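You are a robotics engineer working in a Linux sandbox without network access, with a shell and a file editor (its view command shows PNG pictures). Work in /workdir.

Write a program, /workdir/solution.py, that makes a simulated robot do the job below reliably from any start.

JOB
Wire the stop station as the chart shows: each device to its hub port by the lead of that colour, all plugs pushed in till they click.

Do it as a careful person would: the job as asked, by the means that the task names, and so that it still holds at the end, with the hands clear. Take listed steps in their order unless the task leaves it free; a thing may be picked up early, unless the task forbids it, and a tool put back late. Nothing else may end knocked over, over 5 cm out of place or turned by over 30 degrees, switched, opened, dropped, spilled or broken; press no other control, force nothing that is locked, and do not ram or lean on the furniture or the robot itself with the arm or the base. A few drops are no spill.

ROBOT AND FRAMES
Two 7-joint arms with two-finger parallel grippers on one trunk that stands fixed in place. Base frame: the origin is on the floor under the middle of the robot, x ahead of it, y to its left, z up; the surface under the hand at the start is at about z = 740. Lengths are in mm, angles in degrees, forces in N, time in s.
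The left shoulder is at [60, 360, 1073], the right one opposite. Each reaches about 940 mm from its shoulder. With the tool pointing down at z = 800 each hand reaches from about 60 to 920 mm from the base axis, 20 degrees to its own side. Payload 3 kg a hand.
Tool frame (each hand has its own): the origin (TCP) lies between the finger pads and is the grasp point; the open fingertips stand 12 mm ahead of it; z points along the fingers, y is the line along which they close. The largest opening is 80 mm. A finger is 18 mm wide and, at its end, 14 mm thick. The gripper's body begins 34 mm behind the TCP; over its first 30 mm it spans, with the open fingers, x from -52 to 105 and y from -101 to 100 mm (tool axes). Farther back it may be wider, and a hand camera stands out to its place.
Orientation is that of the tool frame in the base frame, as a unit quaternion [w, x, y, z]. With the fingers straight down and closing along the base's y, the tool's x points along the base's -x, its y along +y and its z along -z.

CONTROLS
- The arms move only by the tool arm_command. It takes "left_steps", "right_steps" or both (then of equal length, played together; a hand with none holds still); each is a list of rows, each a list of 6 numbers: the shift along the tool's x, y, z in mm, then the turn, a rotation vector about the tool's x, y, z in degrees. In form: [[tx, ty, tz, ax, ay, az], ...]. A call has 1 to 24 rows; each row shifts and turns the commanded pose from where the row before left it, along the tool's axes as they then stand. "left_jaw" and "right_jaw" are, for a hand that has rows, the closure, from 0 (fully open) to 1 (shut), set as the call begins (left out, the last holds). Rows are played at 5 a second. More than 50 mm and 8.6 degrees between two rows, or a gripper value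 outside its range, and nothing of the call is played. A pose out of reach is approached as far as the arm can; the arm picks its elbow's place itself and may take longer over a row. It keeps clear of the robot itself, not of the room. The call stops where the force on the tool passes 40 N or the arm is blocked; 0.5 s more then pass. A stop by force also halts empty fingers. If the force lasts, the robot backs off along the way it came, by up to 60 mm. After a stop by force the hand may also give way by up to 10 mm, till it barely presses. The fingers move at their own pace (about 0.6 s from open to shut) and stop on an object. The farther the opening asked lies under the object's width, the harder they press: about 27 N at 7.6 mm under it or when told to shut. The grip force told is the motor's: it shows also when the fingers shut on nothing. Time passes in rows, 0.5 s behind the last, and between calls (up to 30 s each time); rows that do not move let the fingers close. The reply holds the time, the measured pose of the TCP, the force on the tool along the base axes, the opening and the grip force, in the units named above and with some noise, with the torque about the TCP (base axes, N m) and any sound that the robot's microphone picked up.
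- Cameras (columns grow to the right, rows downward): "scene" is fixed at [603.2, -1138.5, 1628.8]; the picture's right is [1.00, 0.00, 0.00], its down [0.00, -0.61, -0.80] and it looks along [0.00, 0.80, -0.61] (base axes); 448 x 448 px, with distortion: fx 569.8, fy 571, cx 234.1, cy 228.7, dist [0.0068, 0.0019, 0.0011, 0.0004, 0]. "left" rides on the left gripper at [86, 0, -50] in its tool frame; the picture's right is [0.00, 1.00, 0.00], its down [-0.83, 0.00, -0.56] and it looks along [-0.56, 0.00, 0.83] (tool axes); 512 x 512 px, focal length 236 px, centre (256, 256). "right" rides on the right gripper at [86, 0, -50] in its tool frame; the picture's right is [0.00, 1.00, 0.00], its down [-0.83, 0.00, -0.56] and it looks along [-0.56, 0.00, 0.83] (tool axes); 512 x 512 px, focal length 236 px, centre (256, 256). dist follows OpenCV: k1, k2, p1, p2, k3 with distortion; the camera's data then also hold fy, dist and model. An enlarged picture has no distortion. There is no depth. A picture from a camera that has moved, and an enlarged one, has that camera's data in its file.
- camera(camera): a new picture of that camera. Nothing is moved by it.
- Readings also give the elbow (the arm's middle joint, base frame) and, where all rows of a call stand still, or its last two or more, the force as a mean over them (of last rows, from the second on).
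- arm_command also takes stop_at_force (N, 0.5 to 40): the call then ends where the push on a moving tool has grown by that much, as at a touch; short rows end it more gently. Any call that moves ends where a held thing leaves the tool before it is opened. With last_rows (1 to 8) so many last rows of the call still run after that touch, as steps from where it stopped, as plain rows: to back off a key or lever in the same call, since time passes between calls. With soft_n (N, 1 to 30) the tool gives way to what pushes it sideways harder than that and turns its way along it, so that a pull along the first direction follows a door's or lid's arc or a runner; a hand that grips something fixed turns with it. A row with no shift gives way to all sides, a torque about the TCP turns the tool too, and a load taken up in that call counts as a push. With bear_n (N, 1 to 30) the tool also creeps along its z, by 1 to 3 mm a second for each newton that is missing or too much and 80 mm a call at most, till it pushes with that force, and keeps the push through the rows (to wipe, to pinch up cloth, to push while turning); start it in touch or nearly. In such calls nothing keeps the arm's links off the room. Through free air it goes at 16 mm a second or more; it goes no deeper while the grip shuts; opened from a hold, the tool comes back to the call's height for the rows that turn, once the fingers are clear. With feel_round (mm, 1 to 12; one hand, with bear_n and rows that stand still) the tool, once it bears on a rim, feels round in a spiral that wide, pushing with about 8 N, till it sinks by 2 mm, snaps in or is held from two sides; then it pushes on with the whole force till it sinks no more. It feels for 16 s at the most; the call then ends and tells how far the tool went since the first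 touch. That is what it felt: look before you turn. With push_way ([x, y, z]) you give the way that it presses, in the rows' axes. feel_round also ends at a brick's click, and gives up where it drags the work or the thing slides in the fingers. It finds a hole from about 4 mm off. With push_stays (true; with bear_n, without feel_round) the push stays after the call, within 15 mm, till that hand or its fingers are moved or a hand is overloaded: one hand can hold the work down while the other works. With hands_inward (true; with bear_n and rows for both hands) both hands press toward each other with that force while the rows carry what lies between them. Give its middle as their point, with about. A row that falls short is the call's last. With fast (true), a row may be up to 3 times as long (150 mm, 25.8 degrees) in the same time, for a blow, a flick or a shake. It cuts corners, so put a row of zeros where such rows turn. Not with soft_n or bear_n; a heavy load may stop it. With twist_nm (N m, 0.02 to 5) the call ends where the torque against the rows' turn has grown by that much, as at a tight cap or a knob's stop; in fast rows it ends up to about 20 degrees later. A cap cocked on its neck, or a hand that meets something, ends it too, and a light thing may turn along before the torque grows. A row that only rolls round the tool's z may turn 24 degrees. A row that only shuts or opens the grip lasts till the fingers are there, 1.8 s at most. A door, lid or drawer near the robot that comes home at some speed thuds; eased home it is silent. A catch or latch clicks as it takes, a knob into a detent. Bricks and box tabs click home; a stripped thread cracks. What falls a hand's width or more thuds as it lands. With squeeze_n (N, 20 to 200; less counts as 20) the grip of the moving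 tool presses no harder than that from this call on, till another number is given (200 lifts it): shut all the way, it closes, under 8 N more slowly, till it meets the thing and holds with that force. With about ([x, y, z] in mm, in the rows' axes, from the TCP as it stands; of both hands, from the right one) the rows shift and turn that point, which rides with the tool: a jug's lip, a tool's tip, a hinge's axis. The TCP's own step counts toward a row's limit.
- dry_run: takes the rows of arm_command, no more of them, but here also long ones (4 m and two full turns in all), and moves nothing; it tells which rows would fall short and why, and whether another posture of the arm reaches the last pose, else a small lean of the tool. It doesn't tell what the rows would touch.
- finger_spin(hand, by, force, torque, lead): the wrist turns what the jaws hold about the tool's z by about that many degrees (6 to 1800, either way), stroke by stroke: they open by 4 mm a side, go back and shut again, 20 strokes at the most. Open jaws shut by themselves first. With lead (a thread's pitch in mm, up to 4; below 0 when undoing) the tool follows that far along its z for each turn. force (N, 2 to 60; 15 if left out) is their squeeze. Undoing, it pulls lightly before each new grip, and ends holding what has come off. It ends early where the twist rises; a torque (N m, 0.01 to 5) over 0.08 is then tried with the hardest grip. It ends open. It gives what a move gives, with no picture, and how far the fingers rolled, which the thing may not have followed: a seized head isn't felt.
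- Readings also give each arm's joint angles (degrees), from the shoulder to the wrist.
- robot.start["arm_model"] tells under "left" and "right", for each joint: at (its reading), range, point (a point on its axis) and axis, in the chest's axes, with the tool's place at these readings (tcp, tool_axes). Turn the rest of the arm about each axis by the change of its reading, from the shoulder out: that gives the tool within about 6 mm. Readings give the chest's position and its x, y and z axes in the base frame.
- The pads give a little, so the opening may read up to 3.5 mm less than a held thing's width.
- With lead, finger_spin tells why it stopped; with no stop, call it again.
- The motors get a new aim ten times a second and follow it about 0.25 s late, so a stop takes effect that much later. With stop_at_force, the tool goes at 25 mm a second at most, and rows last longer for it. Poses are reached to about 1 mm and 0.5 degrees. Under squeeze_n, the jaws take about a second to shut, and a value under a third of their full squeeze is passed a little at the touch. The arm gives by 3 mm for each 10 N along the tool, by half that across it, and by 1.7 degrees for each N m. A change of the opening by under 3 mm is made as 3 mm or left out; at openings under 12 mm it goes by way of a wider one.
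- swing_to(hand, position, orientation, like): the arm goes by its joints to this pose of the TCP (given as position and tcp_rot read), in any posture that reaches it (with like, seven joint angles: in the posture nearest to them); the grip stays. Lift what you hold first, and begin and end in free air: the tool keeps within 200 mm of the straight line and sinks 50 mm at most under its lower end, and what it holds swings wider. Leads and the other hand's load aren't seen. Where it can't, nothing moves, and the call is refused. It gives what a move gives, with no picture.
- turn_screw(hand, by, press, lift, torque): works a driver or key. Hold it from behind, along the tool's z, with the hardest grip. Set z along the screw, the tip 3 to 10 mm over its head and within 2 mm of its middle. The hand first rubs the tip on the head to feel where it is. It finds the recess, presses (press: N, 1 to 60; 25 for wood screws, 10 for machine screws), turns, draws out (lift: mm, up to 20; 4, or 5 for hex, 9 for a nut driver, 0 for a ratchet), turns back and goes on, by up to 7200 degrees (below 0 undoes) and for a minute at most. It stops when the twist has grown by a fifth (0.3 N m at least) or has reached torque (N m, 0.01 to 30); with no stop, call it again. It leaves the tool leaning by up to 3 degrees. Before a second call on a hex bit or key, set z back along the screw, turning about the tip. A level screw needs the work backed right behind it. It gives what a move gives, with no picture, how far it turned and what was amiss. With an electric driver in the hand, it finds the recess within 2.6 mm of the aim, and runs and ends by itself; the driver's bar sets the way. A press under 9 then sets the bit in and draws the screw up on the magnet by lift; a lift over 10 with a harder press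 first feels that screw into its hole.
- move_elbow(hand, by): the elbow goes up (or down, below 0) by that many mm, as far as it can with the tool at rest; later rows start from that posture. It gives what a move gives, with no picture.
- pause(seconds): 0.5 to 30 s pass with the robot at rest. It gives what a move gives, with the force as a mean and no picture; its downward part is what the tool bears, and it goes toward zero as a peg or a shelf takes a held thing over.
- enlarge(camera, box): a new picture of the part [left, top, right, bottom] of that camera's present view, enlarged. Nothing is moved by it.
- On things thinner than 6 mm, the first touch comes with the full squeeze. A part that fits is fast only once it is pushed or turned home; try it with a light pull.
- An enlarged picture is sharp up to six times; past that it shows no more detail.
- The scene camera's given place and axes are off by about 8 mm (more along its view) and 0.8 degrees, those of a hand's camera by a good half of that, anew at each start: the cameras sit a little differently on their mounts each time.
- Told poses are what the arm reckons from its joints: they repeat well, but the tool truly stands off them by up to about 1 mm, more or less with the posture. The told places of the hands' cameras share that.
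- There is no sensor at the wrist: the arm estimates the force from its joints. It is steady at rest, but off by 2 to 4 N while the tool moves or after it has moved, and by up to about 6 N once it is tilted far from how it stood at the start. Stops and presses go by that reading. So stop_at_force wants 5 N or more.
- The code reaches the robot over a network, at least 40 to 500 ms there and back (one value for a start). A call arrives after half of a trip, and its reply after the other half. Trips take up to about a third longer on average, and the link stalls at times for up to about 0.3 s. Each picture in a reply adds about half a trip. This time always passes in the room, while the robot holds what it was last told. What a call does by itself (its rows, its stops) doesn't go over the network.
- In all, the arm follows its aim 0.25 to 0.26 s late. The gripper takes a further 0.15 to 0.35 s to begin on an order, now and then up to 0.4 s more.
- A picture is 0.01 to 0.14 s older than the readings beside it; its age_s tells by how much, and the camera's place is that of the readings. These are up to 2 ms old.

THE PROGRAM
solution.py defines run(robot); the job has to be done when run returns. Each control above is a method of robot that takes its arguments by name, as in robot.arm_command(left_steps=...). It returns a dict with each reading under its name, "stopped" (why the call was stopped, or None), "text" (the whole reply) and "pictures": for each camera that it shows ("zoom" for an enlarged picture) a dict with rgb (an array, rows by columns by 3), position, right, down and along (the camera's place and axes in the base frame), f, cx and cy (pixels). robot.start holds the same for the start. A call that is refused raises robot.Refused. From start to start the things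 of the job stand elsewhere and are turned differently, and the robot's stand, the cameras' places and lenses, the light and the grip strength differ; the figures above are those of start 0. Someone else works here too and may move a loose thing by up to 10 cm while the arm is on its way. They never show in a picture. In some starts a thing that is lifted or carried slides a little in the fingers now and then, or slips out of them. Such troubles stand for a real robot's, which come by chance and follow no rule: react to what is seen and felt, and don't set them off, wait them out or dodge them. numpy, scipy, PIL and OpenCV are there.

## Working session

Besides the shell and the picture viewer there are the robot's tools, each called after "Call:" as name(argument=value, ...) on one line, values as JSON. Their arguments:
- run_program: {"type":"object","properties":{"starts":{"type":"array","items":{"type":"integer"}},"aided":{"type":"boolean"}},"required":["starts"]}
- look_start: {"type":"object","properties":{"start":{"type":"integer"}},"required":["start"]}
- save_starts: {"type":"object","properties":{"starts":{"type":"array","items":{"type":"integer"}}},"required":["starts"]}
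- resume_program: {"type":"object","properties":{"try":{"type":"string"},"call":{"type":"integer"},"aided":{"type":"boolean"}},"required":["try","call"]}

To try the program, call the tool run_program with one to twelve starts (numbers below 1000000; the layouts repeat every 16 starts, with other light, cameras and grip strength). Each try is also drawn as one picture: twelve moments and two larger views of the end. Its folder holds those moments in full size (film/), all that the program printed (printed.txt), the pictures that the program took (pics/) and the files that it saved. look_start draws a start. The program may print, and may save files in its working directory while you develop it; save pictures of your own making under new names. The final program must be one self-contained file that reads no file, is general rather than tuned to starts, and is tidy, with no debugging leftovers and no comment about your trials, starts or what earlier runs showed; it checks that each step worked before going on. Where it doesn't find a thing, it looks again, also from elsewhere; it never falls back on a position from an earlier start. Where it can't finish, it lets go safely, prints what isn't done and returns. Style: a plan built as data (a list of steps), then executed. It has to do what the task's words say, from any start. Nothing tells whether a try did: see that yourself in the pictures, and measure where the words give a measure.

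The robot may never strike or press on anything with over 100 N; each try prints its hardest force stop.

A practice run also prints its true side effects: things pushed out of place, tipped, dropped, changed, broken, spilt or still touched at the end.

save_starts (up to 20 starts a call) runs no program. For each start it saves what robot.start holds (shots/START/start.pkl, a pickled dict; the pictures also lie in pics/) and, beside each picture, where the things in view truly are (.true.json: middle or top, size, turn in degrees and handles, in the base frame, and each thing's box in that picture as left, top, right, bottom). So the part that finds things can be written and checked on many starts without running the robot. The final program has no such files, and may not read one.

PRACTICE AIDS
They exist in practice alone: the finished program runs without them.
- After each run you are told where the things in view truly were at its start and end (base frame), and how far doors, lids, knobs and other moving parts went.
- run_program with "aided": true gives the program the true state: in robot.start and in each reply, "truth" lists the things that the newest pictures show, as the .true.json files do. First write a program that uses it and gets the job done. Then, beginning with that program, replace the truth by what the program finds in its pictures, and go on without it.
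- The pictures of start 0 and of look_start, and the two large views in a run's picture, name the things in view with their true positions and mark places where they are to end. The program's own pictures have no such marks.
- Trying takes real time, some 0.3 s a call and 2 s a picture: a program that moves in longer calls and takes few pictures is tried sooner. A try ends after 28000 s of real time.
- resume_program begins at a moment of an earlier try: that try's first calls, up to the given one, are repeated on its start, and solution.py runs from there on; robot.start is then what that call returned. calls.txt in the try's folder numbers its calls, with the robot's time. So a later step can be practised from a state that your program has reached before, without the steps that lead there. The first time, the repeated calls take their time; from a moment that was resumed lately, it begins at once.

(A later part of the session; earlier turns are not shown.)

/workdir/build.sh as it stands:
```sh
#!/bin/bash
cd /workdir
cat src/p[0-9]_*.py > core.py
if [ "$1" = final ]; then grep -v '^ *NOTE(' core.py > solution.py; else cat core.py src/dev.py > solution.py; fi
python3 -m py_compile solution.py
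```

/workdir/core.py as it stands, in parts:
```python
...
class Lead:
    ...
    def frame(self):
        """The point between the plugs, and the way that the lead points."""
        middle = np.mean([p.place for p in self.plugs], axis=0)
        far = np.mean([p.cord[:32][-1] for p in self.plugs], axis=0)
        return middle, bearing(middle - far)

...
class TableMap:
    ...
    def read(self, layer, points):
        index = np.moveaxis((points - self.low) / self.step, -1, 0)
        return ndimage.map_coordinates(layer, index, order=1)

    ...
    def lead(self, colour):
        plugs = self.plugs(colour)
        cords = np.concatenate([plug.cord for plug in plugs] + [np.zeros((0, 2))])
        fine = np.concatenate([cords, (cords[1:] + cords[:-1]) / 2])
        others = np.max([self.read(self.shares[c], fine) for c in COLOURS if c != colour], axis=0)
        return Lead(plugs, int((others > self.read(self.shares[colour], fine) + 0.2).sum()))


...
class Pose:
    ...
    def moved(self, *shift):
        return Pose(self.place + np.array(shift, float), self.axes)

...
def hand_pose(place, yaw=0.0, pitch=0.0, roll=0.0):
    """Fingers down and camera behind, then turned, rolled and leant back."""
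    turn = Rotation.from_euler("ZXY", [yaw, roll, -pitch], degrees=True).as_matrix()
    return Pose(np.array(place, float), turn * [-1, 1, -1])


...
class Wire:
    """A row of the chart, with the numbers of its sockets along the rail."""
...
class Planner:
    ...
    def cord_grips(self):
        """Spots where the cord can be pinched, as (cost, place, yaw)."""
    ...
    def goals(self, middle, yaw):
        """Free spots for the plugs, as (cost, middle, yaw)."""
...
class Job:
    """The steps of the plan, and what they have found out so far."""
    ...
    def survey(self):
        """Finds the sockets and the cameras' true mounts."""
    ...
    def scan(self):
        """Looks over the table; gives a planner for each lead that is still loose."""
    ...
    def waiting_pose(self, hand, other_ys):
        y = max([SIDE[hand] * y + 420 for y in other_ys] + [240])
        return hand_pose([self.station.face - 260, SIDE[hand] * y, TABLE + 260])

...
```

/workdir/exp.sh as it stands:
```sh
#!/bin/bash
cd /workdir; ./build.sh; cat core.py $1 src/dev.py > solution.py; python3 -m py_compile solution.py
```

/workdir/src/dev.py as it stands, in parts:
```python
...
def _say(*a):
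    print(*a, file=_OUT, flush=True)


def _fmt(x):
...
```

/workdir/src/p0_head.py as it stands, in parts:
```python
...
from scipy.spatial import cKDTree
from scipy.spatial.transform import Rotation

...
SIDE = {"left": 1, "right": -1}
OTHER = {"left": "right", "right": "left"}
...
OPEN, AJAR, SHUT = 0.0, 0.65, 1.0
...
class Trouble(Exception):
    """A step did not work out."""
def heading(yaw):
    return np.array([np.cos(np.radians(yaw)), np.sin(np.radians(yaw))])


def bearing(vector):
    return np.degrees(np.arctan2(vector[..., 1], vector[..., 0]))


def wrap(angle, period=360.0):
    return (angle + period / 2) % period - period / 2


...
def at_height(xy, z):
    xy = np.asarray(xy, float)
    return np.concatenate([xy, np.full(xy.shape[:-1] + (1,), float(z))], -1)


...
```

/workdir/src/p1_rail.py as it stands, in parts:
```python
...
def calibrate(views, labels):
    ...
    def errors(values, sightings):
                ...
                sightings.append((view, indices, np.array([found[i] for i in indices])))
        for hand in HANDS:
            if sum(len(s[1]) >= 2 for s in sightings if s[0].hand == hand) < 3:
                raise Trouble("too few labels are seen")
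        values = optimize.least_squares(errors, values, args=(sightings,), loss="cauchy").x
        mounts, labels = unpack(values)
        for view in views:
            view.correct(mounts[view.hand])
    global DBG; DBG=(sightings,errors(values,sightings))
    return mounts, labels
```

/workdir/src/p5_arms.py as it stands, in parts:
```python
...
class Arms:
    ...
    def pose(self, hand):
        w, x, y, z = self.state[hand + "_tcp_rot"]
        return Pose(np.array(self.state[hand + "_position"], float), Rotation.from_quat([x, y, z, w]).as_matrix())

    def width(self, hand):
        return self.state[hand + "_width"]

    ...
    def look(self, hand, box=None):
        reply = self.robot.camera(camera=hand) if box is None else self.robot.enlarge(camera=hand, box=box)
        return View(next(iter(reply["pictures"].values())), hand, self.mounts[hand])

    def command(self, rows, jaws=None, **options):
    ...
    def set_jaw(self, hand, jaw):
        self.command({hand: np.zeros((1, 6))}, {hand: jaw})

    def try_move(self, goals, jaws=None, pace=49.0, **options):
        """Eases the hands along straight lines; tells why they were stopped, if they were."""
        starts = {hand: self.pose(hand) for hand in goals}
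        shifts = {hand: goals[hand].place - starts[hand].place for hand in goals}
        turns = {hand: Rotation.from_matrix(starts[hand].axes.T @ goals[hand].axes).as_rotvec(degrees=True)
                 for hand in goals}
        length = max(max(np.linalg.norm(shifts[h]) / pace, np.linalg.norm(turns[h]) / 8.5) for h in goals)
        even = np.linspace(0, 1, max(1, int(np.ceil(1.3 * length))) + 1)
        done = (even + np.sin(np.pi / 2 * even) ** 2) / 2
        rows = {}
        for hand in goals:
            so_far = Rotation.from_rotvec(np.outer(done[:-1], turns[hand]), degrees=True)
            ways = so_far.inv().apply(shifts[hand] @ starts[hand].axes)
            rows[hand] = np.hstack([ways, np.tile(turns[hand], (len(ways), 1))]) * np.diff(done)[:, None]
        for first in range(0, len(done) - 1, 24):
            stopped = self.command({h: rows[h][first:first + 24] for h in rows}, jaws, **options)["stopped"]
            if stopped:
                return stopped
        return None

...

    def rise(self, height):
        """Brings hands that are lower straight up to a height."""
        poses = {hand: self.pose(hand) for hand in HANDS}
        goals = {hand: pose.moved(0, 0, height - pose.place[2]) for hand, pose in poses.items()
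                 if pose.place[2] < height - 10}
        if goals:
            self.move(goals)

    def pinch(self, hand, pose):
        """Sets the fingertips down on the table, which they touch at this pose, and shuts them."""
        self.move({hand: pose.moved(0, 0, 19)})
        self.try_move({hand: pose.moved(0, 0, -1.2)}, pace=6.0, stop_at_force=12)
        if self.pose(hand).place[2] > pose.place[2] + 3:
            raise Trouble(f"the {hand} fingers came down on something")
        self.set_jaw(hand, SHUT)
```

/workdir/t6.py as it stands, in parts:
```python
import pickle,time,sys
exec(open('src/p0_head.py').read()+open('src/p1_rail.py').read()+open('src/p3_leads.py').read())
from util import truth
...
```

```bash
cd /workdir && cat runs/008_start0/printed.txt | cut -c1-260; cat runs/007_start0/printed.txt | cut -c1-260 | head -30
```

```text
  t 17.2 [567. 298. 812.] [457, 297, 760]   ; [568, 341, 748] -78.0 90 ; [571, 298, 805] -82.0 91
  t 18.5 [578. 299. 832.] [470, 303, 768]   ; [584, 350, 748] -80.0 90 ; [582, 300, 825] -82.0 90
  t 19.8 [587. 297. 852.] [484, 299, 775]   ; [597, 348, 748] -84.0 90 ; [591, 298, 845] -83.0 91
  t 21.1 [596. 298. 872.] [444, 338, 778]   ; [369, 458, 649] 65.0 31 ; [600, 299, 864] -82.0 90
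  t 22.4 [607. 297. 892.] [450, 283, 775]   ; [385, 255, 593] 24.0 21 ; [612, 298, 885] -82.0 91
  t 24.0 [607. 297. 892.] [451, 289, 777]   ; [386, 302, 592] 32.0 2 ; [612, 298, 884] -82.0 91
  t 25.7 [607. 297. 892.] [451, 289, 777]   ; [388, 306, 593] 33.0 1 ; [612, 298, 884] -82.0 91
  t 27.4 [607. 297. 892.] [451, 289, 777]   ; [387, 308, 593] 33.0 1 ; [612, 298, 884] -82.0 91
  t 29.1 [607. 297. 892.] [451, 289, 777]   ; [387, 308, 593] 33.0 1 ; [612, 298, 884] -82.0 91
  t 30.8 [607. 298. 937.] [457, 287, 809]   ; [381, 304, 622] 59.0 3 ; [611, 298, 930] -82.0 91
  t 32.1 [607. 299. 982.] [465, 284, 845]   ; [380, 301, 658] 83.0 7 ; [611, 300, 975] -82.0 91
  t 33.4 [ 607.  298. 1027.] [476, 280, 883]   ; [386, 297, 696] 93.0 14 ; [611, 299, 1019] -82.0 91
  t 34.8 [ 607.  298. 1072.] [484, 279, 923]   ; [390, 288, 736] 90.0 24 ; [611, 299, 1065] -82.0 91
  t 36.3 [ 607.  298. 1118.] [520, 280, 965]   ; [504, 318, 770] 78.0 3 ; [611, 299, 1110] -82.0 91
  t 37.6 [ 607.  298. 1162.] [529, 279, 996]   ; [511, 293, 788] 91.0 2 ; [611, 298, 1155] -82.0 91
  t 38.9 [ 607.  298. 1207.] [532, 281, 1039]   ; [515, 294, 830] 89.0 1 ; [611, 299, 1200] -82.0 91
  t 40.0 [ 607.  298. 1207.] [528, 257, 1043]   ; [505, 239, 836] 95.0 7 ; [611, 299, 1200] -82.0 91
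  t 41.2 [ 607.  298. 1207.] [527, 243, 1048]   ; [501, 204, 844] 98.0 13 ; [611, 299, 1200] -82.0 91
  t 42.4 [ 607.  298. 1207.] [528, 247, 1046]   ; [505, 211, 841] 96.0 12 ; [611, 299, 1200] -82.0 91
  t 43.6 [ 607.  298. 1207.] [533, 269, 1040]   ; [519, 266, 831] 89.0 3 ; [611, 299, 1200] -82.0 91
  t 44.8 [ 607.  298. 1207.] [539, 298, 1039]   ; [539, 335, 834] 79.0 8 ; [611, 299, 1200] -82.0 91
  t 46.0 [ 607.  298. 1207.] [542, 311, 1040]   ; [552, 370, 842] 75.0 15 ; [611, 299, 1200] -82.0 91
  t 47.7 [ 607.  283. 1162.] [535, 264, 995]   ; [526, 276, 786] 85.0 2 ; [611, 284, 1155] -82.0 91
  t 49.2 [ 607.  268. 1117.] [516, 229, 967]   ; [513, 252, 770] 73.0 14 ; [611, 268, 1110] -82.0 91
  t 50.7 [ 607.  253. 1072.] [569, 251, 916]   ; [665, 313, 761] 73.0 53 ; [611, 253, 1065] -82.0 91
  t 52.2 [ 607.  238. 1026.] [511, 215, 893]   ; [573, 285, 755] 50.0 67 ; [611, 239, 1019] -82.0 91
  t 53.6 [607. 223. 982.] [506, 202, 863]   ; [574, 285, 752] 5.0 74 ; [611, 224, 975] -82.0 91
  t 55.1 [607. 209. 938.] [553, 252, 817]   ; [659, 375, 752] -12.0 74 ; [611, 209, 930] -82.0 91
  t 56.6 [607. 193. 892.] [533, 233, 787]   ; [640, 347, 748] -54.0 90 ; [612, 193, 885] -82.0 91
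  t 58.1 [607. 178. 847.] [524, 237, 770]   ; [640, 342, 748] -59.0 90 ; [611, 178, 840] -82.0 91
  t 59.6 [607. 163. 802.] [521, 236, 754]   ; [640, 342, 748] -59.0 90 ; [612, 164, 794] -82.0 91
  t 61.2 [607. 163. 802.] [521, 236, 754]   ; [640, 342, 748] -59.0 90 ; [611, 164, 794] -82.0 91
  t 62.9 [607. 163. 802.] [521, 236, 754]   ; [640, 342, 748] -59.0 90 ; [611, 164, 794] -82.0 91
  t 64.6 [607. 163. 802.] [521, 236, 754]   ; [640, 342, 748] -59.0 90 ; [611, 164, 794] -82.0 91
  t 66.3 [607. 163. 802.] [521, 236, 754]   ; [640, 342, 748] -59.0 90 ; [611, 164, 794] -82.0 91
  t 67.9 [607. 163. 802.] [521, 236, 754]   ; [640, 342, 748] -59.0 90 ; [611, 164, 794] -82.0 91
  t 69.6 [607. 163. 802.] [521, 236, 754]   ; [640, 342, 748] -59.0 90 ; [611, 164, 794] -82.0 91
  t 18.7 [443.0, 308.0, 752.0] None None [[535.0, 295.0, 785.0], [528.0, 347.0, 747.0], [368.0, 315.0, 739.0], [375.0, 279.0, 741.0]] ; [555.0, 351.0, 747.0] -82.0 90  ; [562.0, 299.0, 785.0] -82.0 91 
  t 21.3 [443.0, 308.0, 752.0] None None [[535.0, 295.0, 785.0], [528.0, 347.0, 747.0], [368.0, 315.0, 739.0], [375.0, 279.0, 741.0]] ; [555.0, 351.0, 747.0] -82.0 90  ; [562.0, 299.0, 785.0] -82.0 91 
  t 24.0 [443.0, 308.0, 752.0] None None [[535.0, 295.0, 785.0], [528.0, 347.0, 747.0], [368.0, 315.0, 739.0], [375.0, 279.0, 741.0]] ; [555.0, 351.0, 747.0] -82.0 90  ; [562.0, 299.0, 785.0] -82.0 91 
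t 25.3 left pos [556.6, 298.2, 899.7] F [0.9, 0.0, 1.5] T [-0.06, -0.15, -0.06] w 14.1 27.2 stop None {} []
  t 28.5 [432.0, 266.0, 759.0] None None [[534.0, 295.0, 892.0], [534.0, 295.0, 892.0], [394.0, 270.0, 594.0], [400.0, 243.0, 751.0]] ; [393.0, 270.0, 562.0] 49.0 0  ; [561.0, 299.0, 892.0] -82.0 91 
  t 31.2 [433.0, 266.0, 759.0] None None [[534.0, 295.0, 892.0], [534.0, 295.0, 892.0], [396.0, 270.0, 594.0], [400.0, 243.0, 751.0]] ; [397.0, 270.0, 562.0] 50.0 1  ; [561.0, 299.0, 892.0] -82.0 91 
  t 33.9 [433.0, 266.0, 759.0] None None [[534.0, 295.0, 892.0], [534.0, 295.0, 892.0], [396.0, 270.0, 594.0], [400.0, 243.0, 751.0]] ; [397.0, 270.0, 562.0] 50.0 1  ; [561.0, 299.0, 892.0] -82.0 91 
  t 36.6 [433.0, 266.0, 759.0] None None [[534.0, 295.0, 892.0], [534.0, 295.0, 892.0], [396.0, 270.0, 594.0], [400.0, 243.0, 751.0]] ; [397.0, 270.0, 562.0] 50.0 1  ; [561.0, 299.0, 892.0] -82.0 91 
t 37.8 left pos [557.5, 298.1, 1000.4] F [0.9, -0.7, -0.5] T [-0.07, -0.07, 0.09] w 14.1 27.7 stop None {} []
  t 41.0 [440.0, 283.0, 850.0] None None [[534.0, 295.0, 993.0], [388.0, 303.0, 679.0], [423.0, 262.0, 832.0], [534.0, 295.0, 993.0]] ; [387.0, 304.0, 652.0] 81.0 3  ; [562.0, 299.0, 993.0] -82.0 91 
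  t 43.7 [440.0, 283.0, 850.0] None None [[534.0, 295.0, 993.0], [388.0, 303.0, 679.0], [423.0, 262.0, 832.0], [534.0, 295.0, 993.0]] ; [387.0, 304.0, 652.0] 81.0 3  ; [562.0, 299.0, 993.0] -82.0 91 
  t 46.4 [440.0, 283.0, 850.0] None None [[534.0, 295.0, 993.0], [388.0, 303.0, 679.0], [423.0, 262.0, 832.0], [534.0, 295.0, 993.0]] ; [387.0, 304.0, 652.0] 81.0 3  ; [562.0, 299.0, 993.0] -82.0 91 
  t 49.1 [440.0, 283.0, 850.0] None None [[534.0, 295.0, 993.0], [388.0, 303.0, 679.0], [423.0, 262.0, 832.0], [534.0, 295.0, 993.0]] ; [387.0, 304.0, 652.0] 81.0 3  ; [562.0, 299.0, 993.0] -82.0 91 
t 50.6 left pos [556.8, 298.4, 1150.0] F [0.9, 0.1, -1.3] T [-0.19, -0.13, 0.18] w 14.1 26.8 stop None {} []
  t 53.8 [505.0, 282.0, 982.0] None None [[534.0, 295.0, 1142.0], [524.0, 299.0, 803.0], [491.0, 280.0, 1053.0], [496.0, 257.0, 977.0]] ; [529.0, 300.0, 776.0] 85.0 11  ; [561.0, 299.0, 1142.0] -82.0 91 
  t 56.5 [504.0, 281.0, 981.0] None None [[534.0, 295.0, 1142.0], [522.0, 298.0, 803.0], [492.0, 280.0, 1053.0], [496.0, 256.0, 977.0]] ; [527.0, 299.0, 776.0] 86.0 11  ; [561.0, 299.0, 1142.0] -82.0 91 
  t 59.1 [491.0, 281.0, 982.0] None None [[534.0, 295.0, 1142.0], [534.0, 295.0, 1142.0], [485.0, 277.0, 927.0], [484.0, 256.0, 978.0]] ; [490.0, 297.0, 775.0] 88.0 5  ; [561.0, 299.0, 1142.0] -82.0 91 
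  t 61.8 [477.0, 279.0, 984.0] None None [[534.0, 295.0, 1142.0], [534.0, 295.0, 1142.0], [455.0, 293.0, 805.0], [471.0, 255.0, 981.0]] ; [454.0, 294.0, 778.0] 90.0 3  ; [561.0, 299.0, 1142.0] -82.0 91 
t 64.8 left pos [557.2, 298.7, 800.3] F [2.3, -1.6, 0.4] T [-0.12, 0.16, 0.1] w 14.1 27.2 stop None {} []
  t 68.0 [452.0, 348.0, 753.0] None None [[534.0, 295.0, 792.0], [530.0, 441.0, 747.0], [387.0, 361.0, 741.0], [391.0, 314.0, 740.0]] ; [551.0, 458.0, 748.0] -53.0 90  ; [562.0, 299.0, 793.0] -82.0 91 
  t 70.7 [452.0, 348.0, 753.0] None None [[534.0, 295.0, 792.0], [530.0, 441.0, 747.0], [387.0, 361.0, 741.0], [391.0, 314.0, 740.0]] ; [551.0, 458.0, 748.0] -53.0 90  ; [562.0, 299.0, 793.0] -82.0 91 
  t 73.4 [452.0, 348.0, 753.0] None None [[534.0, 295.0, 792.0], [530.0, 441.0, 747.0], [387.0, 361.0, 741.0], [391.0, 314.0, 740.0]] ; [551.0, 458.0, 748.0] -53.0 90  ; [562.0, 299.0, 793.0] -82.0 91 
  t 76.1 [452.0, 348.0, 753.0] None None [[534.0, 295.0, 792.0], [530.0, 441.0, 747.0], [387.0, 361.0, 741.0], [391.0, 314.0, 740.0]] ; [551.0, 458.0, 748.0] -53.0 90  ; [562.0, 299.0, 793.0] -82.0 91 
  t 78.8 [452.0, 348.0, 753.0] None None [[534.0, 295.0, 792.0], [530.0, 441.0, 747.0], [387.0, 361.0, 741.0], [391.0, 314.0, 740.0]] ; [551.0, 458.0, 748.0] -53.0 90  ; [562.0, 299.0, 793.0] -82.0 91 
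  t 81.4 [452.0, 348.0, 753.0] None None [[534.0, 295.0, 792.0], [530.0, 441.0, 747.0], [387.0, 361.0, 741.0], [391.0, 314.0, 740.0]] ; [551.0, 458.0, 748.0] -53.0 90  ; [562.0, 299.0, 793.0] -82.0 91 
  t 84.1 [452.0, 348.0, 753.0] None None [[534.0, 295.0, 792.0], [530.0, 441.0, 747.0], [387.0, 361.0, 741.0], [391.0, 314.0, 740.0]] ; [551.0, 458.0, 748.0] -53.0 90  ; [562.0, 299.0, 793.0] -82.0 91 
  t 86.8 [452.0, 348.0, 753.0] None None [[534.0, 295.0, 792.0], [530.0, 441.0, 747.0], [387.0, 361.0, 741.0], [391.0, 314.0, 740.0]] ; [551.0, 458.0, 748.0] -53.0 90  ; [562.0, 299.0, 793.0] -82.0 91 
```

View /workdir/runs/008_start0/film.png

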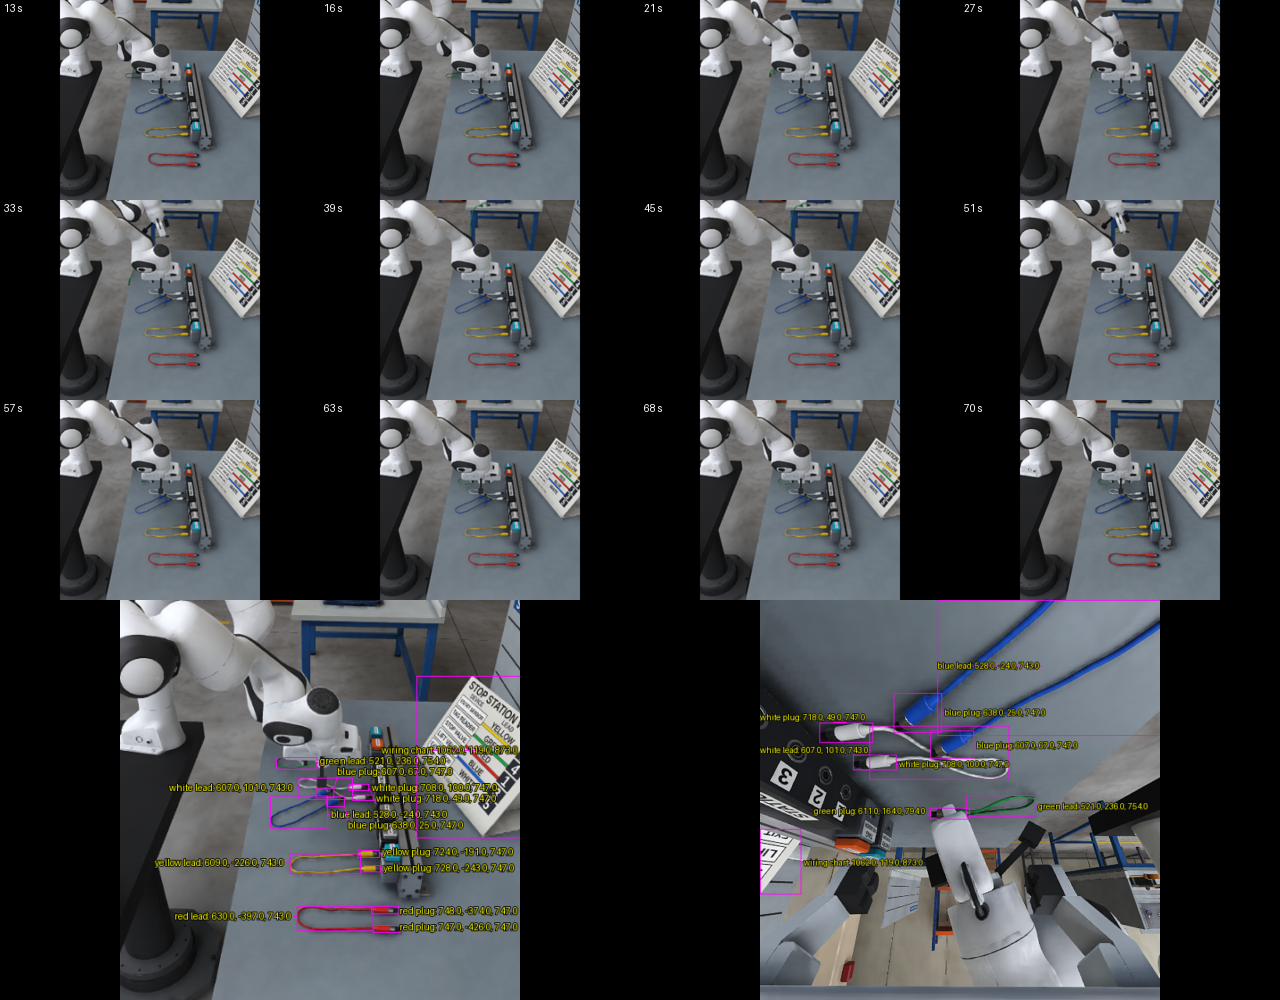

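```bash
cd /workdir && python3 - <<'E'
import re
s=open('src/p5_arms.py').read()
a=s.index('    def try_move'); b=s.index('    def rise')
s=s[:a]+'''    def rows_along(self, paths, pace):
        """Rows that ease the hands together through their lists of poses."""
        paths = {hand: [self.pose(hand)] + path for hand, path in paths.items()}
        places = {hand: np.array([pose.place for pose in path]) for hand, path in paths.items()}
        turns = {hand: Rotation.from_matrix([pose.axes for pose in path]) for hand, path in paths.items()}
        lengths = np.max([np.linalg.norm(np.diff(p, axis=0), axis=1) / pace for p in places.values()]
                         + [np.degrees((t[:-1].inv() * t[1:]).magnitude()) / 8.5 for t in turns.values()], axis=0)
        knots = np.concatenate([[0], np.cumsum(lengths + 1e-6)])
        even = np.linspace(0, 1, int(np.ceil(1.3 * knots[-1])) + 1)
        done = np.minimum(knots[-1] * (even + np.sin(np.pi / 2 * even) ** 2) / 2, knots[-1])
        rows = {}
        for hand in paths:
            turn = Slerp(knots, turns[hand])(done)
            shifts = np.diff([np.interp(done, knots, column) for column in places[hand].T]).T
            rows[hand] = np.hstack([turn[:-1].inv().apply(shifts), (turn[:-1].inv() * turn[1:]).as_rotvec(degrees=True)])
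        return rows

    def move(self, goals, jaws=None, pace=49.0, **options):
        """Takes each hand to a pose or through a list of poses, by at most `pace` mm a row."""
        paths = {hand: goal if isinstance(goal, list) else [goal] for hand, goal in goals.items()}
        rows = self.rows_along(paths, pace)
        for first in range(0, len(next(iter(rows.values()))), 24):
            stopped = self.command({h: rows[h][first:first + 24] for h in rows}, jaws, **options)["stopped"]
            if stopped:
                raise Trouble(stopped)
        for hand, path in paths.items():
            if np.linalg.norm(self.pose(hand).place - path[-1].place) > 8:
                raise Trouble(f"the {hand} hand did not arrive")

'''+s[b:]
a=s.index('    def pinch')
s=s[:a]+'''    def pinch(self, hand, pose):
        """Lowers the fingertips gently to just above the table and shuts them."""
        self.move({hand: pose.moved(0, 0, 17)})
        self.move({hand: pose}, pace=3.0, stop_at_force=15)
        self.set_jaw(hand, SHUT)
'''
open('src/p5_arms.py','w').write(s)
s=open('src/p0_head.py').read()
s=s.replace('import Rotation','import Rotation, Slerp')
open('src/p0_head.py','w').write(s)
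s=open('src/p1_rail.py').read()
s=s.replace("    global DBG; DBG=(sightings,errors(values,sightings))\n","")
open('src/p1_rail.py','w').write(s)
E
cat > e3.py <<'E'
def tr(r,col):
    return ' '.join('(%.0f,%.0f,%.0f y%.0f t%.0f)'%(*t['centre'],wrap(t.get('yaw',0)+90,180),t.get('tilt',0)) for t in r.get('truth',[]) if t['name']==col+' plug')
def watch(robot,col,n,dt=1.5):
    for i in range(n):
        r=robot._r.pause(seconds=dt)
        _say('     W t',r['t'],tr(r,col))
def run(robot):
    job=Job(robot); a=job.arms
    job.survey()
    job.wires = [Wire("yellow", 0, 3), Wire("green", 1, 5), Wire("red", 7, 2), Wire("blue", 8, 4), Wire("white", 9, 6)]
    st=job.station
    for k,col in enumerate(['white','yellow','red','green','blue']):
      try:
        pl=job.scan()[col]; lead=pl.lead
        if not lead.plugs: continue
        mid,yaw=lead.frame()
        g=min(pl.cord_grips(),key=lambda o:o[0],default=None)
        if g is None: _say('no grip',col); continue
        _,place,gy=g
        hand='left' if place[1]>0 else 'right'
        gy=wrap(gy+60*SIDE[hand],180)-60*SIDE[hand]
        Rr=np.linalg.norm(mid-place)+28
        way=bearing(mid-place)
        _say('LEAD',col,[_fmt(p) for p in lead.plugs],'grip',place,gy,'R',Rr,'cost',g[0])
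        grip=hand_pose(at_height(place,753.3),gy)
        a.move({hand:grip.moved(0,0,90),OTHER[hand]:job.waiting_pose(OTHER[hand],[place[1]])},{hand:AJAR})
        a.pinch(hand,grip)
        if not 0.8<a.width(hand)<7: raise Trouble('miss')
        ey=-90*SIDE[hand]
        H=228+max(0,g[0]/0.03-45)*0.9
        path=[hand_pose(at_height(place+0.85*Rr*(1-np.cos(p))*heading(way),753+H*np.sin(p)),gy) for p in np.linspace(0,np.pi/2,7)[1:]]
        a.move({hand:path},pace=22.0)
        _say('     up',tr(a.state,col))
        nose=np.array([min(mid[0]+10,st.face-110),mid[1]])
        a.move({hand:a.pose(hand).moved(0,0,50)},pace=15.0)
        a.move({hand:hand_pose(at_height(nose,753+H+50),ey)},pace=15.0)
        _say('     over',nose,tr(a.state,col))
        a.look(OTHER[hand])
        a.move({hand:hand_pose(at_height(nose-[15,0],753+H-12),ey)},pace=15.0)
        _say('     touch',tr(a.state,col))
        bulge=[1.0,0.8,0.9][k%3]
        path=[hand_pose(at_height(nose-[15+(H-3)*np.sin(p)*(1-(1-bulge)*np.sin(2*p)),0],755+(H-14)*np.cos(p)*(1-(1-bulge)*np.sin(2*p))),ey) for p in np.linspace(0,np.pi/2,7)[1:]]
        a.move({hand:path},pace=20.0)
        _say('     laid',bulge,a.pose(hand).place,tr(a.state,col))
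        a.set_jaw(hand,AJAR); a.move({hand:a.pose(hand).moved(0,0,70)})
        watch(robot,col,4)
      except Trouble as e:
        _say('TROUBLE',e); a.set_jaw(hand,AJAR)
    job.scan()
E
./exp.sh e3.py
```

```text
(no output)
```

Call:
run_program(starts=[1,4,6,13], aided=true)

```text
start 1: the program ran to its end; ended at 226 s after 119 calls; force stops 0; side effects: none; picture: runs/015_start1/film.png
truly, at the start (base frame, mm): yellow lead middle [452.0, -189.0, 743.0]; yellow plug middle [544.0, -111.0, 747.0], turned -62.0 degrees; yellow plug middle [569.0, -157.0, 747.0], turned -62.0 degrees; green lead middle [598.0, 397.0, 743.0]; green plug middle [716.0, 373.0, 747.0], turned -114.0 degrees; green plug middle [695.0, 325.0, 747.0], turned -114.0 degrees; red lead middle [576.0, -282.0, 743.0]; red plug middle [688.0, -237.0, 747.0], turned -81.0 degrees; red plug middle [697.0, -289.0, 747.0], turned -81.0 degrees; blue lead middle [510.0, 27.0, 743.0]; blue plug middle [620.0, 77.0, 747.0], turned -78.0 degrees; blue plug middle [630.0, 26.0, 747.0], turned -78.0 degrees; white lead middle [597.0, 246.0, 743.0]; white plug middle [716.0, 265.0, 747.0], turned -93.0 degrees; white plug middle [713.0, 213.0, 747.0], turned -93.0 degrees
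truly, at the end (base frame, mm): yellow lead middle [385.0, -104.0, 731.0]; yellow plug middle [488.0, -31.0, 751.0], turned 141.0 degrees; yellow plug middle [463.0, -60.0, 747.0], turned 100.0 degrees; green lead middle [460.0, 332.0, 744.0]; green plug middle [597.0, 305.0, 748.0], turned -111.0 degrees; green plug middle [526.0, 258.0, 752.0], turned -99.0 degrees; red lead middle [471.0, -243.0, 743.0]; red plug middle [557.0, -170.0, 747.0], turned -55.0 degrees; red plug middle [573.0, -178.0, 747.0], turned -50.0 degrees; blue lead middle [468.0, 59.0, 745.0]; blue plug middle [604.0, 68.0, 748.0], turned 102.0 degrees; blue plug middle [540.0, 153.0, 748.0], turned 121.0 degrees; white lead middle [550.0, 207.0, 745.0]; white plug middle [630.0, 128.0, 747.0], turned 49.0 degrees; white plug middle [648.0, 133.0, 747.0], turned 44.0 degrees

start 4: the program ran to its end; ended at 208 s after 119 calls; force stops 0; side effects: none; picture: runs/015_start4/film.png
truly, at the start (base frame, mm): yellow lead middle [501.0, -167.0, 743.0]; yellow plug middle [620.0, -188.0, 747.0], turned -112.0 degrees; yellow plug middle [600.0, -236.0, 747.0], turned -112.0 degrees; green lead middle [566.0, 315.0, 743.0]; green plug middle [650.0, 399.0, 747.0], turned -58.0 degrees; green plug middle [680.0, 358.0, 747.0], turned -58.0 degrees; red lead middle [487.0, -253.0, 743.0]; red plug middle [601.0, -292.0, 747.0], turned -122.0 degrees; red plug middle [574.0, -337.0, 747.0], turned -122.0 degrees; blue lead middle [591.0, -3.0, 743.0]; blue plug middle [711.0, 11.0, 747.0], turned -96.0 degrees; blue plug middle [705.0, -41.0, 747.0], turned -96.0 degrees; white lead middle [516.0, 254.0, 747.0]; white plug middle [625.0, 210.0, 747.0], turned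 72.0 degrees; white plug middle [593.0, 172.0, 748.0], turned 37.0 degrees
truly, at the end (base frame, mm): yellow lead middle [436.0, -228.0, 743.0]; yellow plug middle [562.0, -255.0, 748.0], turned -115.0 degrees; yellow plug middle [496.0, -339.0, 748.0], turned -136.0 degrees; green lead middle [470.0, 376.0, 743.0]; green plug middle [587.0, 414.0, 748.0], turned -94.0 degrees; green plug middle [586.0, 322.0, 748.0], turned -98.0 degrees; red lead middle [427.0, -311.0, 746.0]; red plug middle [551.0, -285.0, 748.0], turned -90.0 degrees; red plug middle [537.0, -339.0, 751.0], turned -86.0 degrees; blue lead middle [455.0, 2.0, 743.0]; blue plug middle [503.0, 139.0, 748.0], turned -37.0 degrees; blue plug middle [595.0, -23.0, 748.0], turned -81.0 degrees; white lead middle [463.0, 193.0, 745.0]; white plug middle [529.0, 77.0, 750.0], turned 46.0 degrees; white plug middle [600.0, 242.0, 748.0], turned 104.0 degrees

start 6: the program ran to its end; ended at 233 s after 119 calls; force stops 0; side effects: none; picture: runs/015_start6/film.png
truly, at the start (base frame, mm): yellow lead middle [487.0, -214.0, 743.0]; yellow plug middle [605.0, -190.0, 747.0], turned -91.0 degrees; yellow plug middle [604.0, -242.0, 747.0], turned -91.0 degrees; green lead middle [620.0, 398.0, 743.0]; green plug middle [740.0, 379.0, 747.0], turned -111.0 degrees; green plug middle [721.0, 331.0, 747.0], turned -111.0 degrees; red lead middle [596.0, -331.0, 743.0]; red plug middle [714.0, -305.0, 747.0], turned -90.0 degrees; red plug middle [714.0, -357.0, 747.0], turned -90.0 degrees; blue lead middle [601.0, 19.0, 743.0]; blue plug middle [721.0, 16.0, 747.0], turned -104.0 degrees; blue plug middle [709.0, -34.0, 747.0], turned -104.0 degrees; white lead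 middle [560.0, 181.0, 743.0]; white plug middle [679.0, 166.0, 747.0], turned -110.0 degrees; white plug middle [662.0, 117.0, 747.0], turned -110.0 degrees
truly, at the end (base frame, mm): yellow lead middle [440.0, -182.0, 743.0]; yellow plug middle [509.0, -94.0, 747.0], turned -55.0 degrees; yellow plug middle [530.0, -99.0, 747.0], turned -39.0 degrees; green lead middle [472.0, 354.0, 746.0]; green plug middle [567.0, 298.0, 747.0], turned 66.0 degrees; green plug middle [587.0, 307.0, 748.0], turned 59.0 degrees; red lead middle [489.0, -343.0, 743.0]; red plug middle [600.0, -313.0, 747.0], turned -83.0 degrees; red plug middle [607.0, -329.0, 747.0], turned -74.0 degrees; blue lead middle [464.0, -20.0, 748.0]; blue plug middle [600.0, 6.0, 748.0], turned -97.0 degrees; blue plug middle [534.0, -137.0, 750.0], turned -131.0 degrees; white lead middle [523.0, 5.0, 745.0]; white plug middle [638.0, -86.0, 748.0], turned 61.0 degrees; white plug middle [613.0, 124.0, 748.0], turned 128.0 degrees

start 13: the program ran to its end; ended at 183 s after 105 calls; force stops 1, the hardest at 40 N; side effects: ss yellow lead a on the floor; ss yellow lead b on the floor; ss white lead a on the floor; ss white lead b on the floor; picture: runs/015_start13/film.png
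truly, at the start (base frame, mm): yellow lead middle [415.0, -114.0, 742.0]; yellow plug middle [517.0, -49.0, 747.0], turned -70.0 degrees; yellow plug middle [535.0, -97.0, 747.0], turned -70.0 degrees; green lead middle [601.0, 399.0, 743.0]; green plug middle [722.0, 408.0, 747.0], turned -98.0 degrees; green plug middle [714.0, 357.0, 747.0], turned -98.0 degrees; red lead middle [585.0, -177.0, 743.0]; red plug middle [705.0, -163.0, 747.0], turned -96.0 degrees; red plug middle [699.0, -214.0, 747.0], turned -96.0 degrees; blue lead middle [607.0, 187.0, 744.0]; blue plug middle [726.0, 177.0, 747.0], turned -108.0 degrees; blue plug middle [713.0, 123.0, 747.0], turned -111.0 degrees; white lead middle [596.0, 223.0, 745.0]; white plug middle [687.0, 308.0, 747.0], turned -57.0 degrees; white plug middle [706.0, 262.0, 748.0], turned -56.0 degrees
truly, at the end (base frame, mm): yellow lead middle [368.0, 92.0, 8.0]; yellow plug middle [275.0, -18.0, 8.0], turned -23.0 degrees; green lead middle [488.0, 378.0, 743.0]; green plug middle [608.0, 352.0, 747.0], turned -108.0 degrees; green plug middle [592.0, 339.0, 747.0], turned -100.0 degrees; red lead middle [470.0, -165.0, 743.0]; red plug middle [548.0, -81.0, 748.0], turned -54.0 degrees; red plug middle [578.0, -108.0, 748.0], turned -50.0 degrees; blue lead middle [685.0, 262.0, 745.0]; blue plug middle [741.0, 164.0, 749.0], turned 39.0 degrees; blue plug middle [713.0, 152.0, 748.0], turned 3.0 degrees; white lead middle [382.0, 171.0, 5.0]; white plug middle [461.0, 283.0, 8.0], turned 180.0 degrees; white plug middle [259.0, 270.0, 8.0], turned -149.0 degrees
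```

```bash
cd /workdir && for s in 6 13; do echo ==== $s; grep -E "LEAD|up |over|touch|laid| W |TROUBLE|stopped|thud" runs/015_start$s/trace.txt | cut -c1-200; done
```

```text
==== 6
LEAD white ['plug(680,165,-20 deg,0.90)', 'plug(662,116,-19 deg,0.84)'] grip [516.4 225.2] -13.585193172130573 R 204.69585306412773 cost 1.3499999999999999
     up (731,131,823 y59 t11) (658,138,767 y50 t31)
     over [635.  140.1] (633,83,870 y-1 t8) (624,137,796 y-1 t7)
     touch (631,82,807 y-27 t9) (632,127,770 y-53 t1)
     laid 1.0 [395.2 139.6 754.6] (474,-14,748 y-66 t90) (599,86,748 y-27 t90)
     W t 49.3 (499,-32,748 y-67 t90) (599,87,748 y-27 t90)
     W t 51.6 (514,-38,748 y-61 t90) (601,88,748 y-24 t90)
     W t 53.8 (529,-44,748 y-56 t90) (604,91,748 y-18 t90)
     W t 56.1 (545,-47,748 y-50 t90) (606,94,748 y-14 t90)
LEAD yellow ['plug(604,-190,-0 deg,0.95)', 'plug(603,-242,-0 deg,0.94)'] grip [ 429.4 -185.4] 11.280891716558372 R 204.72387846917397 cost 1.3499999999999999
     up (665,-202,820 y81 t8) (593,-218,768 y89 t28)
     over [ 613.5 -216. ] (613,-156,867 y-5 t7) (619,-246,796 y-1 t0)
     touch (589,-159,806 y-19 t8) (618,-202,770 y-39 t2)
     laid 0.8 [ 372.7 -217.7  755.6] (502,-109,748 y25 t90) (543,-119,748 y45 t90)
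     W t 91.6 (520,-107,747 y29 t90) (546,-109,747 y46 t90)
     W t 93.8 (520,-107,747 y29 t90) (546,-109,747 y46 t90)
     W t 96.1 (520,-107,747 y29 t90) (546,-109,747 y46 t90)
     W t 98.3 (520,-107,747 y29 t90) (546,-109,747 y46 t90)
LEAD red ['plug(713,-305,1 deg,0.90)', 'plug(713,-358,0 deg,0.89)'] grip [ 538.9 -301. ] 14.551784891656006 R 204.65057519248052 cost 1.3499999999999999
     up (765,-323,817 y-86 t8) (724,-337,767 y-81 t31)
     over [ 635.  -331.3] (623,-267,868 y-3 t14) (620,-343,798 y-1 t7)
     touch (612,-279,803 y-6 t8) (643,-354,770 y0 t1)
     laid 0.9 [ 394.6 -330.5  755. ] (506,-199,748 y50 t90) (607,-329,748 y12 t90)
     W t 134.3 (589,-290,748 y17 t90) (607,-329,748 y12 t90)
     W t 136.6 (600,-313,747 y7 t90) (607,-329,747 y16 t90)
     W t 138.8 (600,-313,747 y7 t90) (607,-329,747 y16 t90)
     W t 141.1 (600,-313,747 y7 t90) (607,-329,747 y16 t90)
LEAD green ['plug(741,379,-22 deg,0.94)', 'plug(723,330,-22 deg,0.94)'] grip [578.2 443.1] -12.791756232496596 R 205.47332272587394 cost 1.3499999999999999
     up (794,347,824 y67 t11) (750,346,766 y72 t36)
     over [635.  354.6] (623,296,870 y-2 t9) (613,370,793 y-1 t4)
     touch (630,298,807 y-30 t8) (655,350,770 y-45 t1)
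     laid 1.0 [393.8 353.8 756.9] (535,269,748 y-21 t90) (604,315,748 y-20 t90)
     W t 177.7 (567,298,747 y-24 t90) (587,307,748 y-31 t90)
     W t 179.9 (567,298,747 y-24 t90) (587,307,748 y-31 t90)
     W t 182.2 (567,298,747 y-24 t90) (587,307,748 y-31 t90)
     W t 184.4 (567,298,747 y-24 t90) (587,307,748 y-31 t90)
LEAD blue ['plug(720,17,-16 deg,0.91)', 'plug(718,-31,-14 deg,0.89)'] grip [530.2  14. ] -62.43937981261331 R 218.03745127530797 cost 1.3499999999999999
     up (672,34,770 y27 t9) (721,-52,794 y29 t6)
     over [635.   -7.1] (624,20,818 y1 t5) (629,-59,845 y2 t6)
     touch (596,-32,770 y6 t1) (619,-57,782 y6 t4)
     laid 0.8 [396.5  -5.5 754.1] (597,8,748 y-8 t90) (536,-134,751 y-39 t82)
     W t 220.4 (600,6,748 y-7 t90) (534,-137,750 y-41 t81)
     W t 222.6 (600,6,748 y-7 t90) (534,-137,750 y-41 t81)
     W t 224.9 (600,6,748 y-7 t90) (534,-137,750 y-41 t81)
     W t 227.2 (600,6,748 y-7 t90) (534,-137,750 y-41 t81)
==== 13
LEAD white ['plug(705,260,35 deg,0.96)', 'plug(686,308,33 deg,0.95)'] grip [605.1 258.1] 28.124692626718627 R 122.2670322918655 cost 3.675
     up (762,316,977 y-47 t31) (694,218,769 y-72 t21)
     over [633.8 284. ] (635,221,1024 y10 t30) (636,308,806 y-6 t8)
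     touch (620,223,962 y9 t29) (629,331,770 y-5 t7)
TROUBLE the left hand did not arrive
32 t 44.7 l [331.2, 284.1, 889.2] F [0.9, 0.4, -0.6] w 27.6   thud, thud
LEAD yellow ['plug(533,-97,20 deg,0.97)', 'plug(515,-48,19 deg,0.95)'] grip [ 412.1 -144.6] 16.938689740357106 R 161.12036041804285 cost 2.625
     up (511,-86,770 y-72 t12) (594,-48,908 y-63 t20)
     over [534.  -72.5] (532,-102,816 y1 t5) (530,-9,954 y9 t16)
     touch (563,-74,769 y3 t23) (520,-9,893 y13 t17)
     laid 0.8 [255.2 -73.6 754.8] (424,-9,751 y51 t103) (263,-12,639 y34 t16)
47 t 75.3 r [255.1, -73.8, 754.8] F [-0.6, 2.6, -1.2] w 28.1   thud, thud
     W t 78.5 (275,-18,8 y67 t90) (443,-20,8 y-77 t90)
     W t 80.6 (275,-18,8 y67 t90) (443,-20,8 y-77 t90)
     W t 82.7 (275,-18,8 y67 t90) (443,-20,8 y-77 t90)
     W t 84.8 (275,-18,8 y67 t90) (443,-20,8 y-77 t90)
LEAD red ['plug(702,-162,-6 deg,0.96)', 'plug(697,-214,-5 deg,0.94)'] grip [ 529.  -141.4] 12.09770763269642 R 204.651377553833 cost 1.3499999999999999
     up (750,-170,815 y-87 t5) (703,-210,767 y-85 t30)
     over [ 633.8 -188.1] (629,-128,866 y-2 t7) (623,-179,802 y-1 t9)
     touch (611,-130,805 y-16 t7) (633,-182,770 y-41 t2)
     laid 0.9 [ 395.4 -187.1  754.3] (532,-87,748 y23 t90) (576,-103,748 y40 t90)
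     W t 117.5 (548,-81,748 y36 t90) (578,-108,748 y40 t90)
     W t 119.6 (548,-81,748 y36 t90) (578,-108,748 y40 t90)
     W t 121.7 (548,-81,748 y36 t90) (578,-108,748 y40 t90)
     W t 123.8 (548,-81,748 y36 t90) (578,-108,748 y40 t90)
LEAD green ['plug(712,356,-8 deg,0.93)', 'plug(720,407,-8 deg,0.93)'] grip [539.8 382.5] -18.0697554989531 R 204.44106143574817 cost 1.3499999999999999
     up (699,388,767 y-83 t30) (774,360,825 y-88 t9)
     over [633.8 381.9] (640,380,796 y2 t7) (633,325,870 y5 t6)
     touch (618,385,765 y7 t41) (614,326,808 y19 t7)
     laid 1.0 [393.1 381.6 756.1] (607,356,748 y-14 t90) (496,244,748 y-48 t90)
     W t 157.7 (608,352,748 y-17 t90) (573,306,748 y-26 t90)
     W t 159.8 (608,352,747 y-18 t90) (590,339,748 y-10 t90)
     W t 161.9 (608,352,747 y-18 t90) (592,339,747 y-10 t90)
     W t 164.0 (608,352,747 y-18 t90) (592,339,747 y-10 t90)
LEAD blue ['plug(715,150,-84 deg,0.86)', 'plug(730,175,35 deg,0.70)'] grip [676.7 330. ] -28.66563540483915 R 201.55185141915103 cost 1.3499999999999999
88 t 178.6 l [677.5, 331.6, 752.6] F [0.3, 1.7, 0.5] w 8.3  stopped in row 1 (left hand): the force on the tool passed its limit at 40 N (the readings are from after the stop); the commanded pose is n
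TROUBLE miss
```

```bash
cd /workdir && cat > e4.py <<'E'
def tr(r,col):
    return ' '.join('(%.0f,%.0f y%.0f)'%(*t['centre'][:2],wrap(t.get('yaw',0)+90,180)) for t in r.get('truth',[]) if t['name']==col+' plug')+' '.join(' c(%.0f,%.0f,%.0f)'%tuple(t['centre']) for t in r.get('truth',[]) if t['name']==col+' lead')
def watch(robot,col,n,dt=1.0):
    last=None
    for i in range(n):
        r=robot._r.pause(seconds=dt)
        now=tr(r,col)
        if now==last: break
        last=now
        _say('     W t',r['t'],now)
def run(robot):
    job=Job(robot); a=job.arms
    job.survey()
    job.wires = [Wire("yellow", 0, 3), Wire("green", 1, 5), Wire("red", 7, 2), Wire("blue", 8, 4), Wire("white", 9, 6)]
    st=job.station
    k=int(abs(st.middle))
    for col in ['white','yellow','red','green','blue']:
      try:
        pl=job.scan()[col]; lead=pl.lead
        if len(lead.plugs)<2: continue
        mid,yaw=lead.frame()
        if mid[0]<st.face-150: continue
        k+=1; var=['hook','apex light','apex hard','leg light'][k%4]
        p=max(lead.plugs,key=lambda p:len(p.cord))
        i=37 if 'leg' not in var else 26
        place=p.cord[i]; gy=bearing(p.cord[i-2]-p.cord[i+2])
        hand='left' if place[1]>0 else 'right'
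        gy=wrap(gy+60*SIDE[hand],180)-60*SIDE[hand]
        if var=='hook': place=place+32*heading(yaw); gy=yaw
        _say('LEAD',col,var,[_fmt(p) for p in lead.plugs],'grip',place,gy)
        grip=hand_pose(at_height(place,753.6),gy)
        a.move({hand:grip.moved(0,0,90),OTHER[hand]:job.waiting_pose(OTHER[hand],[place[1]])},{hand:AJAR if var!='hook' else 0.95})
        a.move({hand: grip.moved(0, 0, 17)}); a.move({hand: grip}, pace=3.0)
        if 'light' in var: a.set_jaw(hand,1-4.0/80)
        if 'hard' in var: a.set_jaw(hand,SHUT)
        _say('     grip w',a.width(hand),a.state[hand+'_grasp_force'],tr(a.state,col))
        a.move({hand:grip.moved(*(-100*heading(yaw)),0)},pace=10.0)
        _say('     towed',tr(a.state,col))
        watch(robot,col,3)
        if var!='hook': a.set_jaw(hand,0.85); _say('     open',tr(a.state,col))
        else: a.move({hand:a.pose(hand).moved(*(8*heading(yaw)),0)})
        a.move({hand:a.pose(hand).moved(0,0,70)})
        _say('     away',tr(a.state,col))
        watch(robot,col,8)
      except Trouble as e:
        _say('TROUBLE',e); a.set_jaw(hand,AJAR)
    job.scan()
E
./exp.sh e4.py
```

```text
(no output)
```

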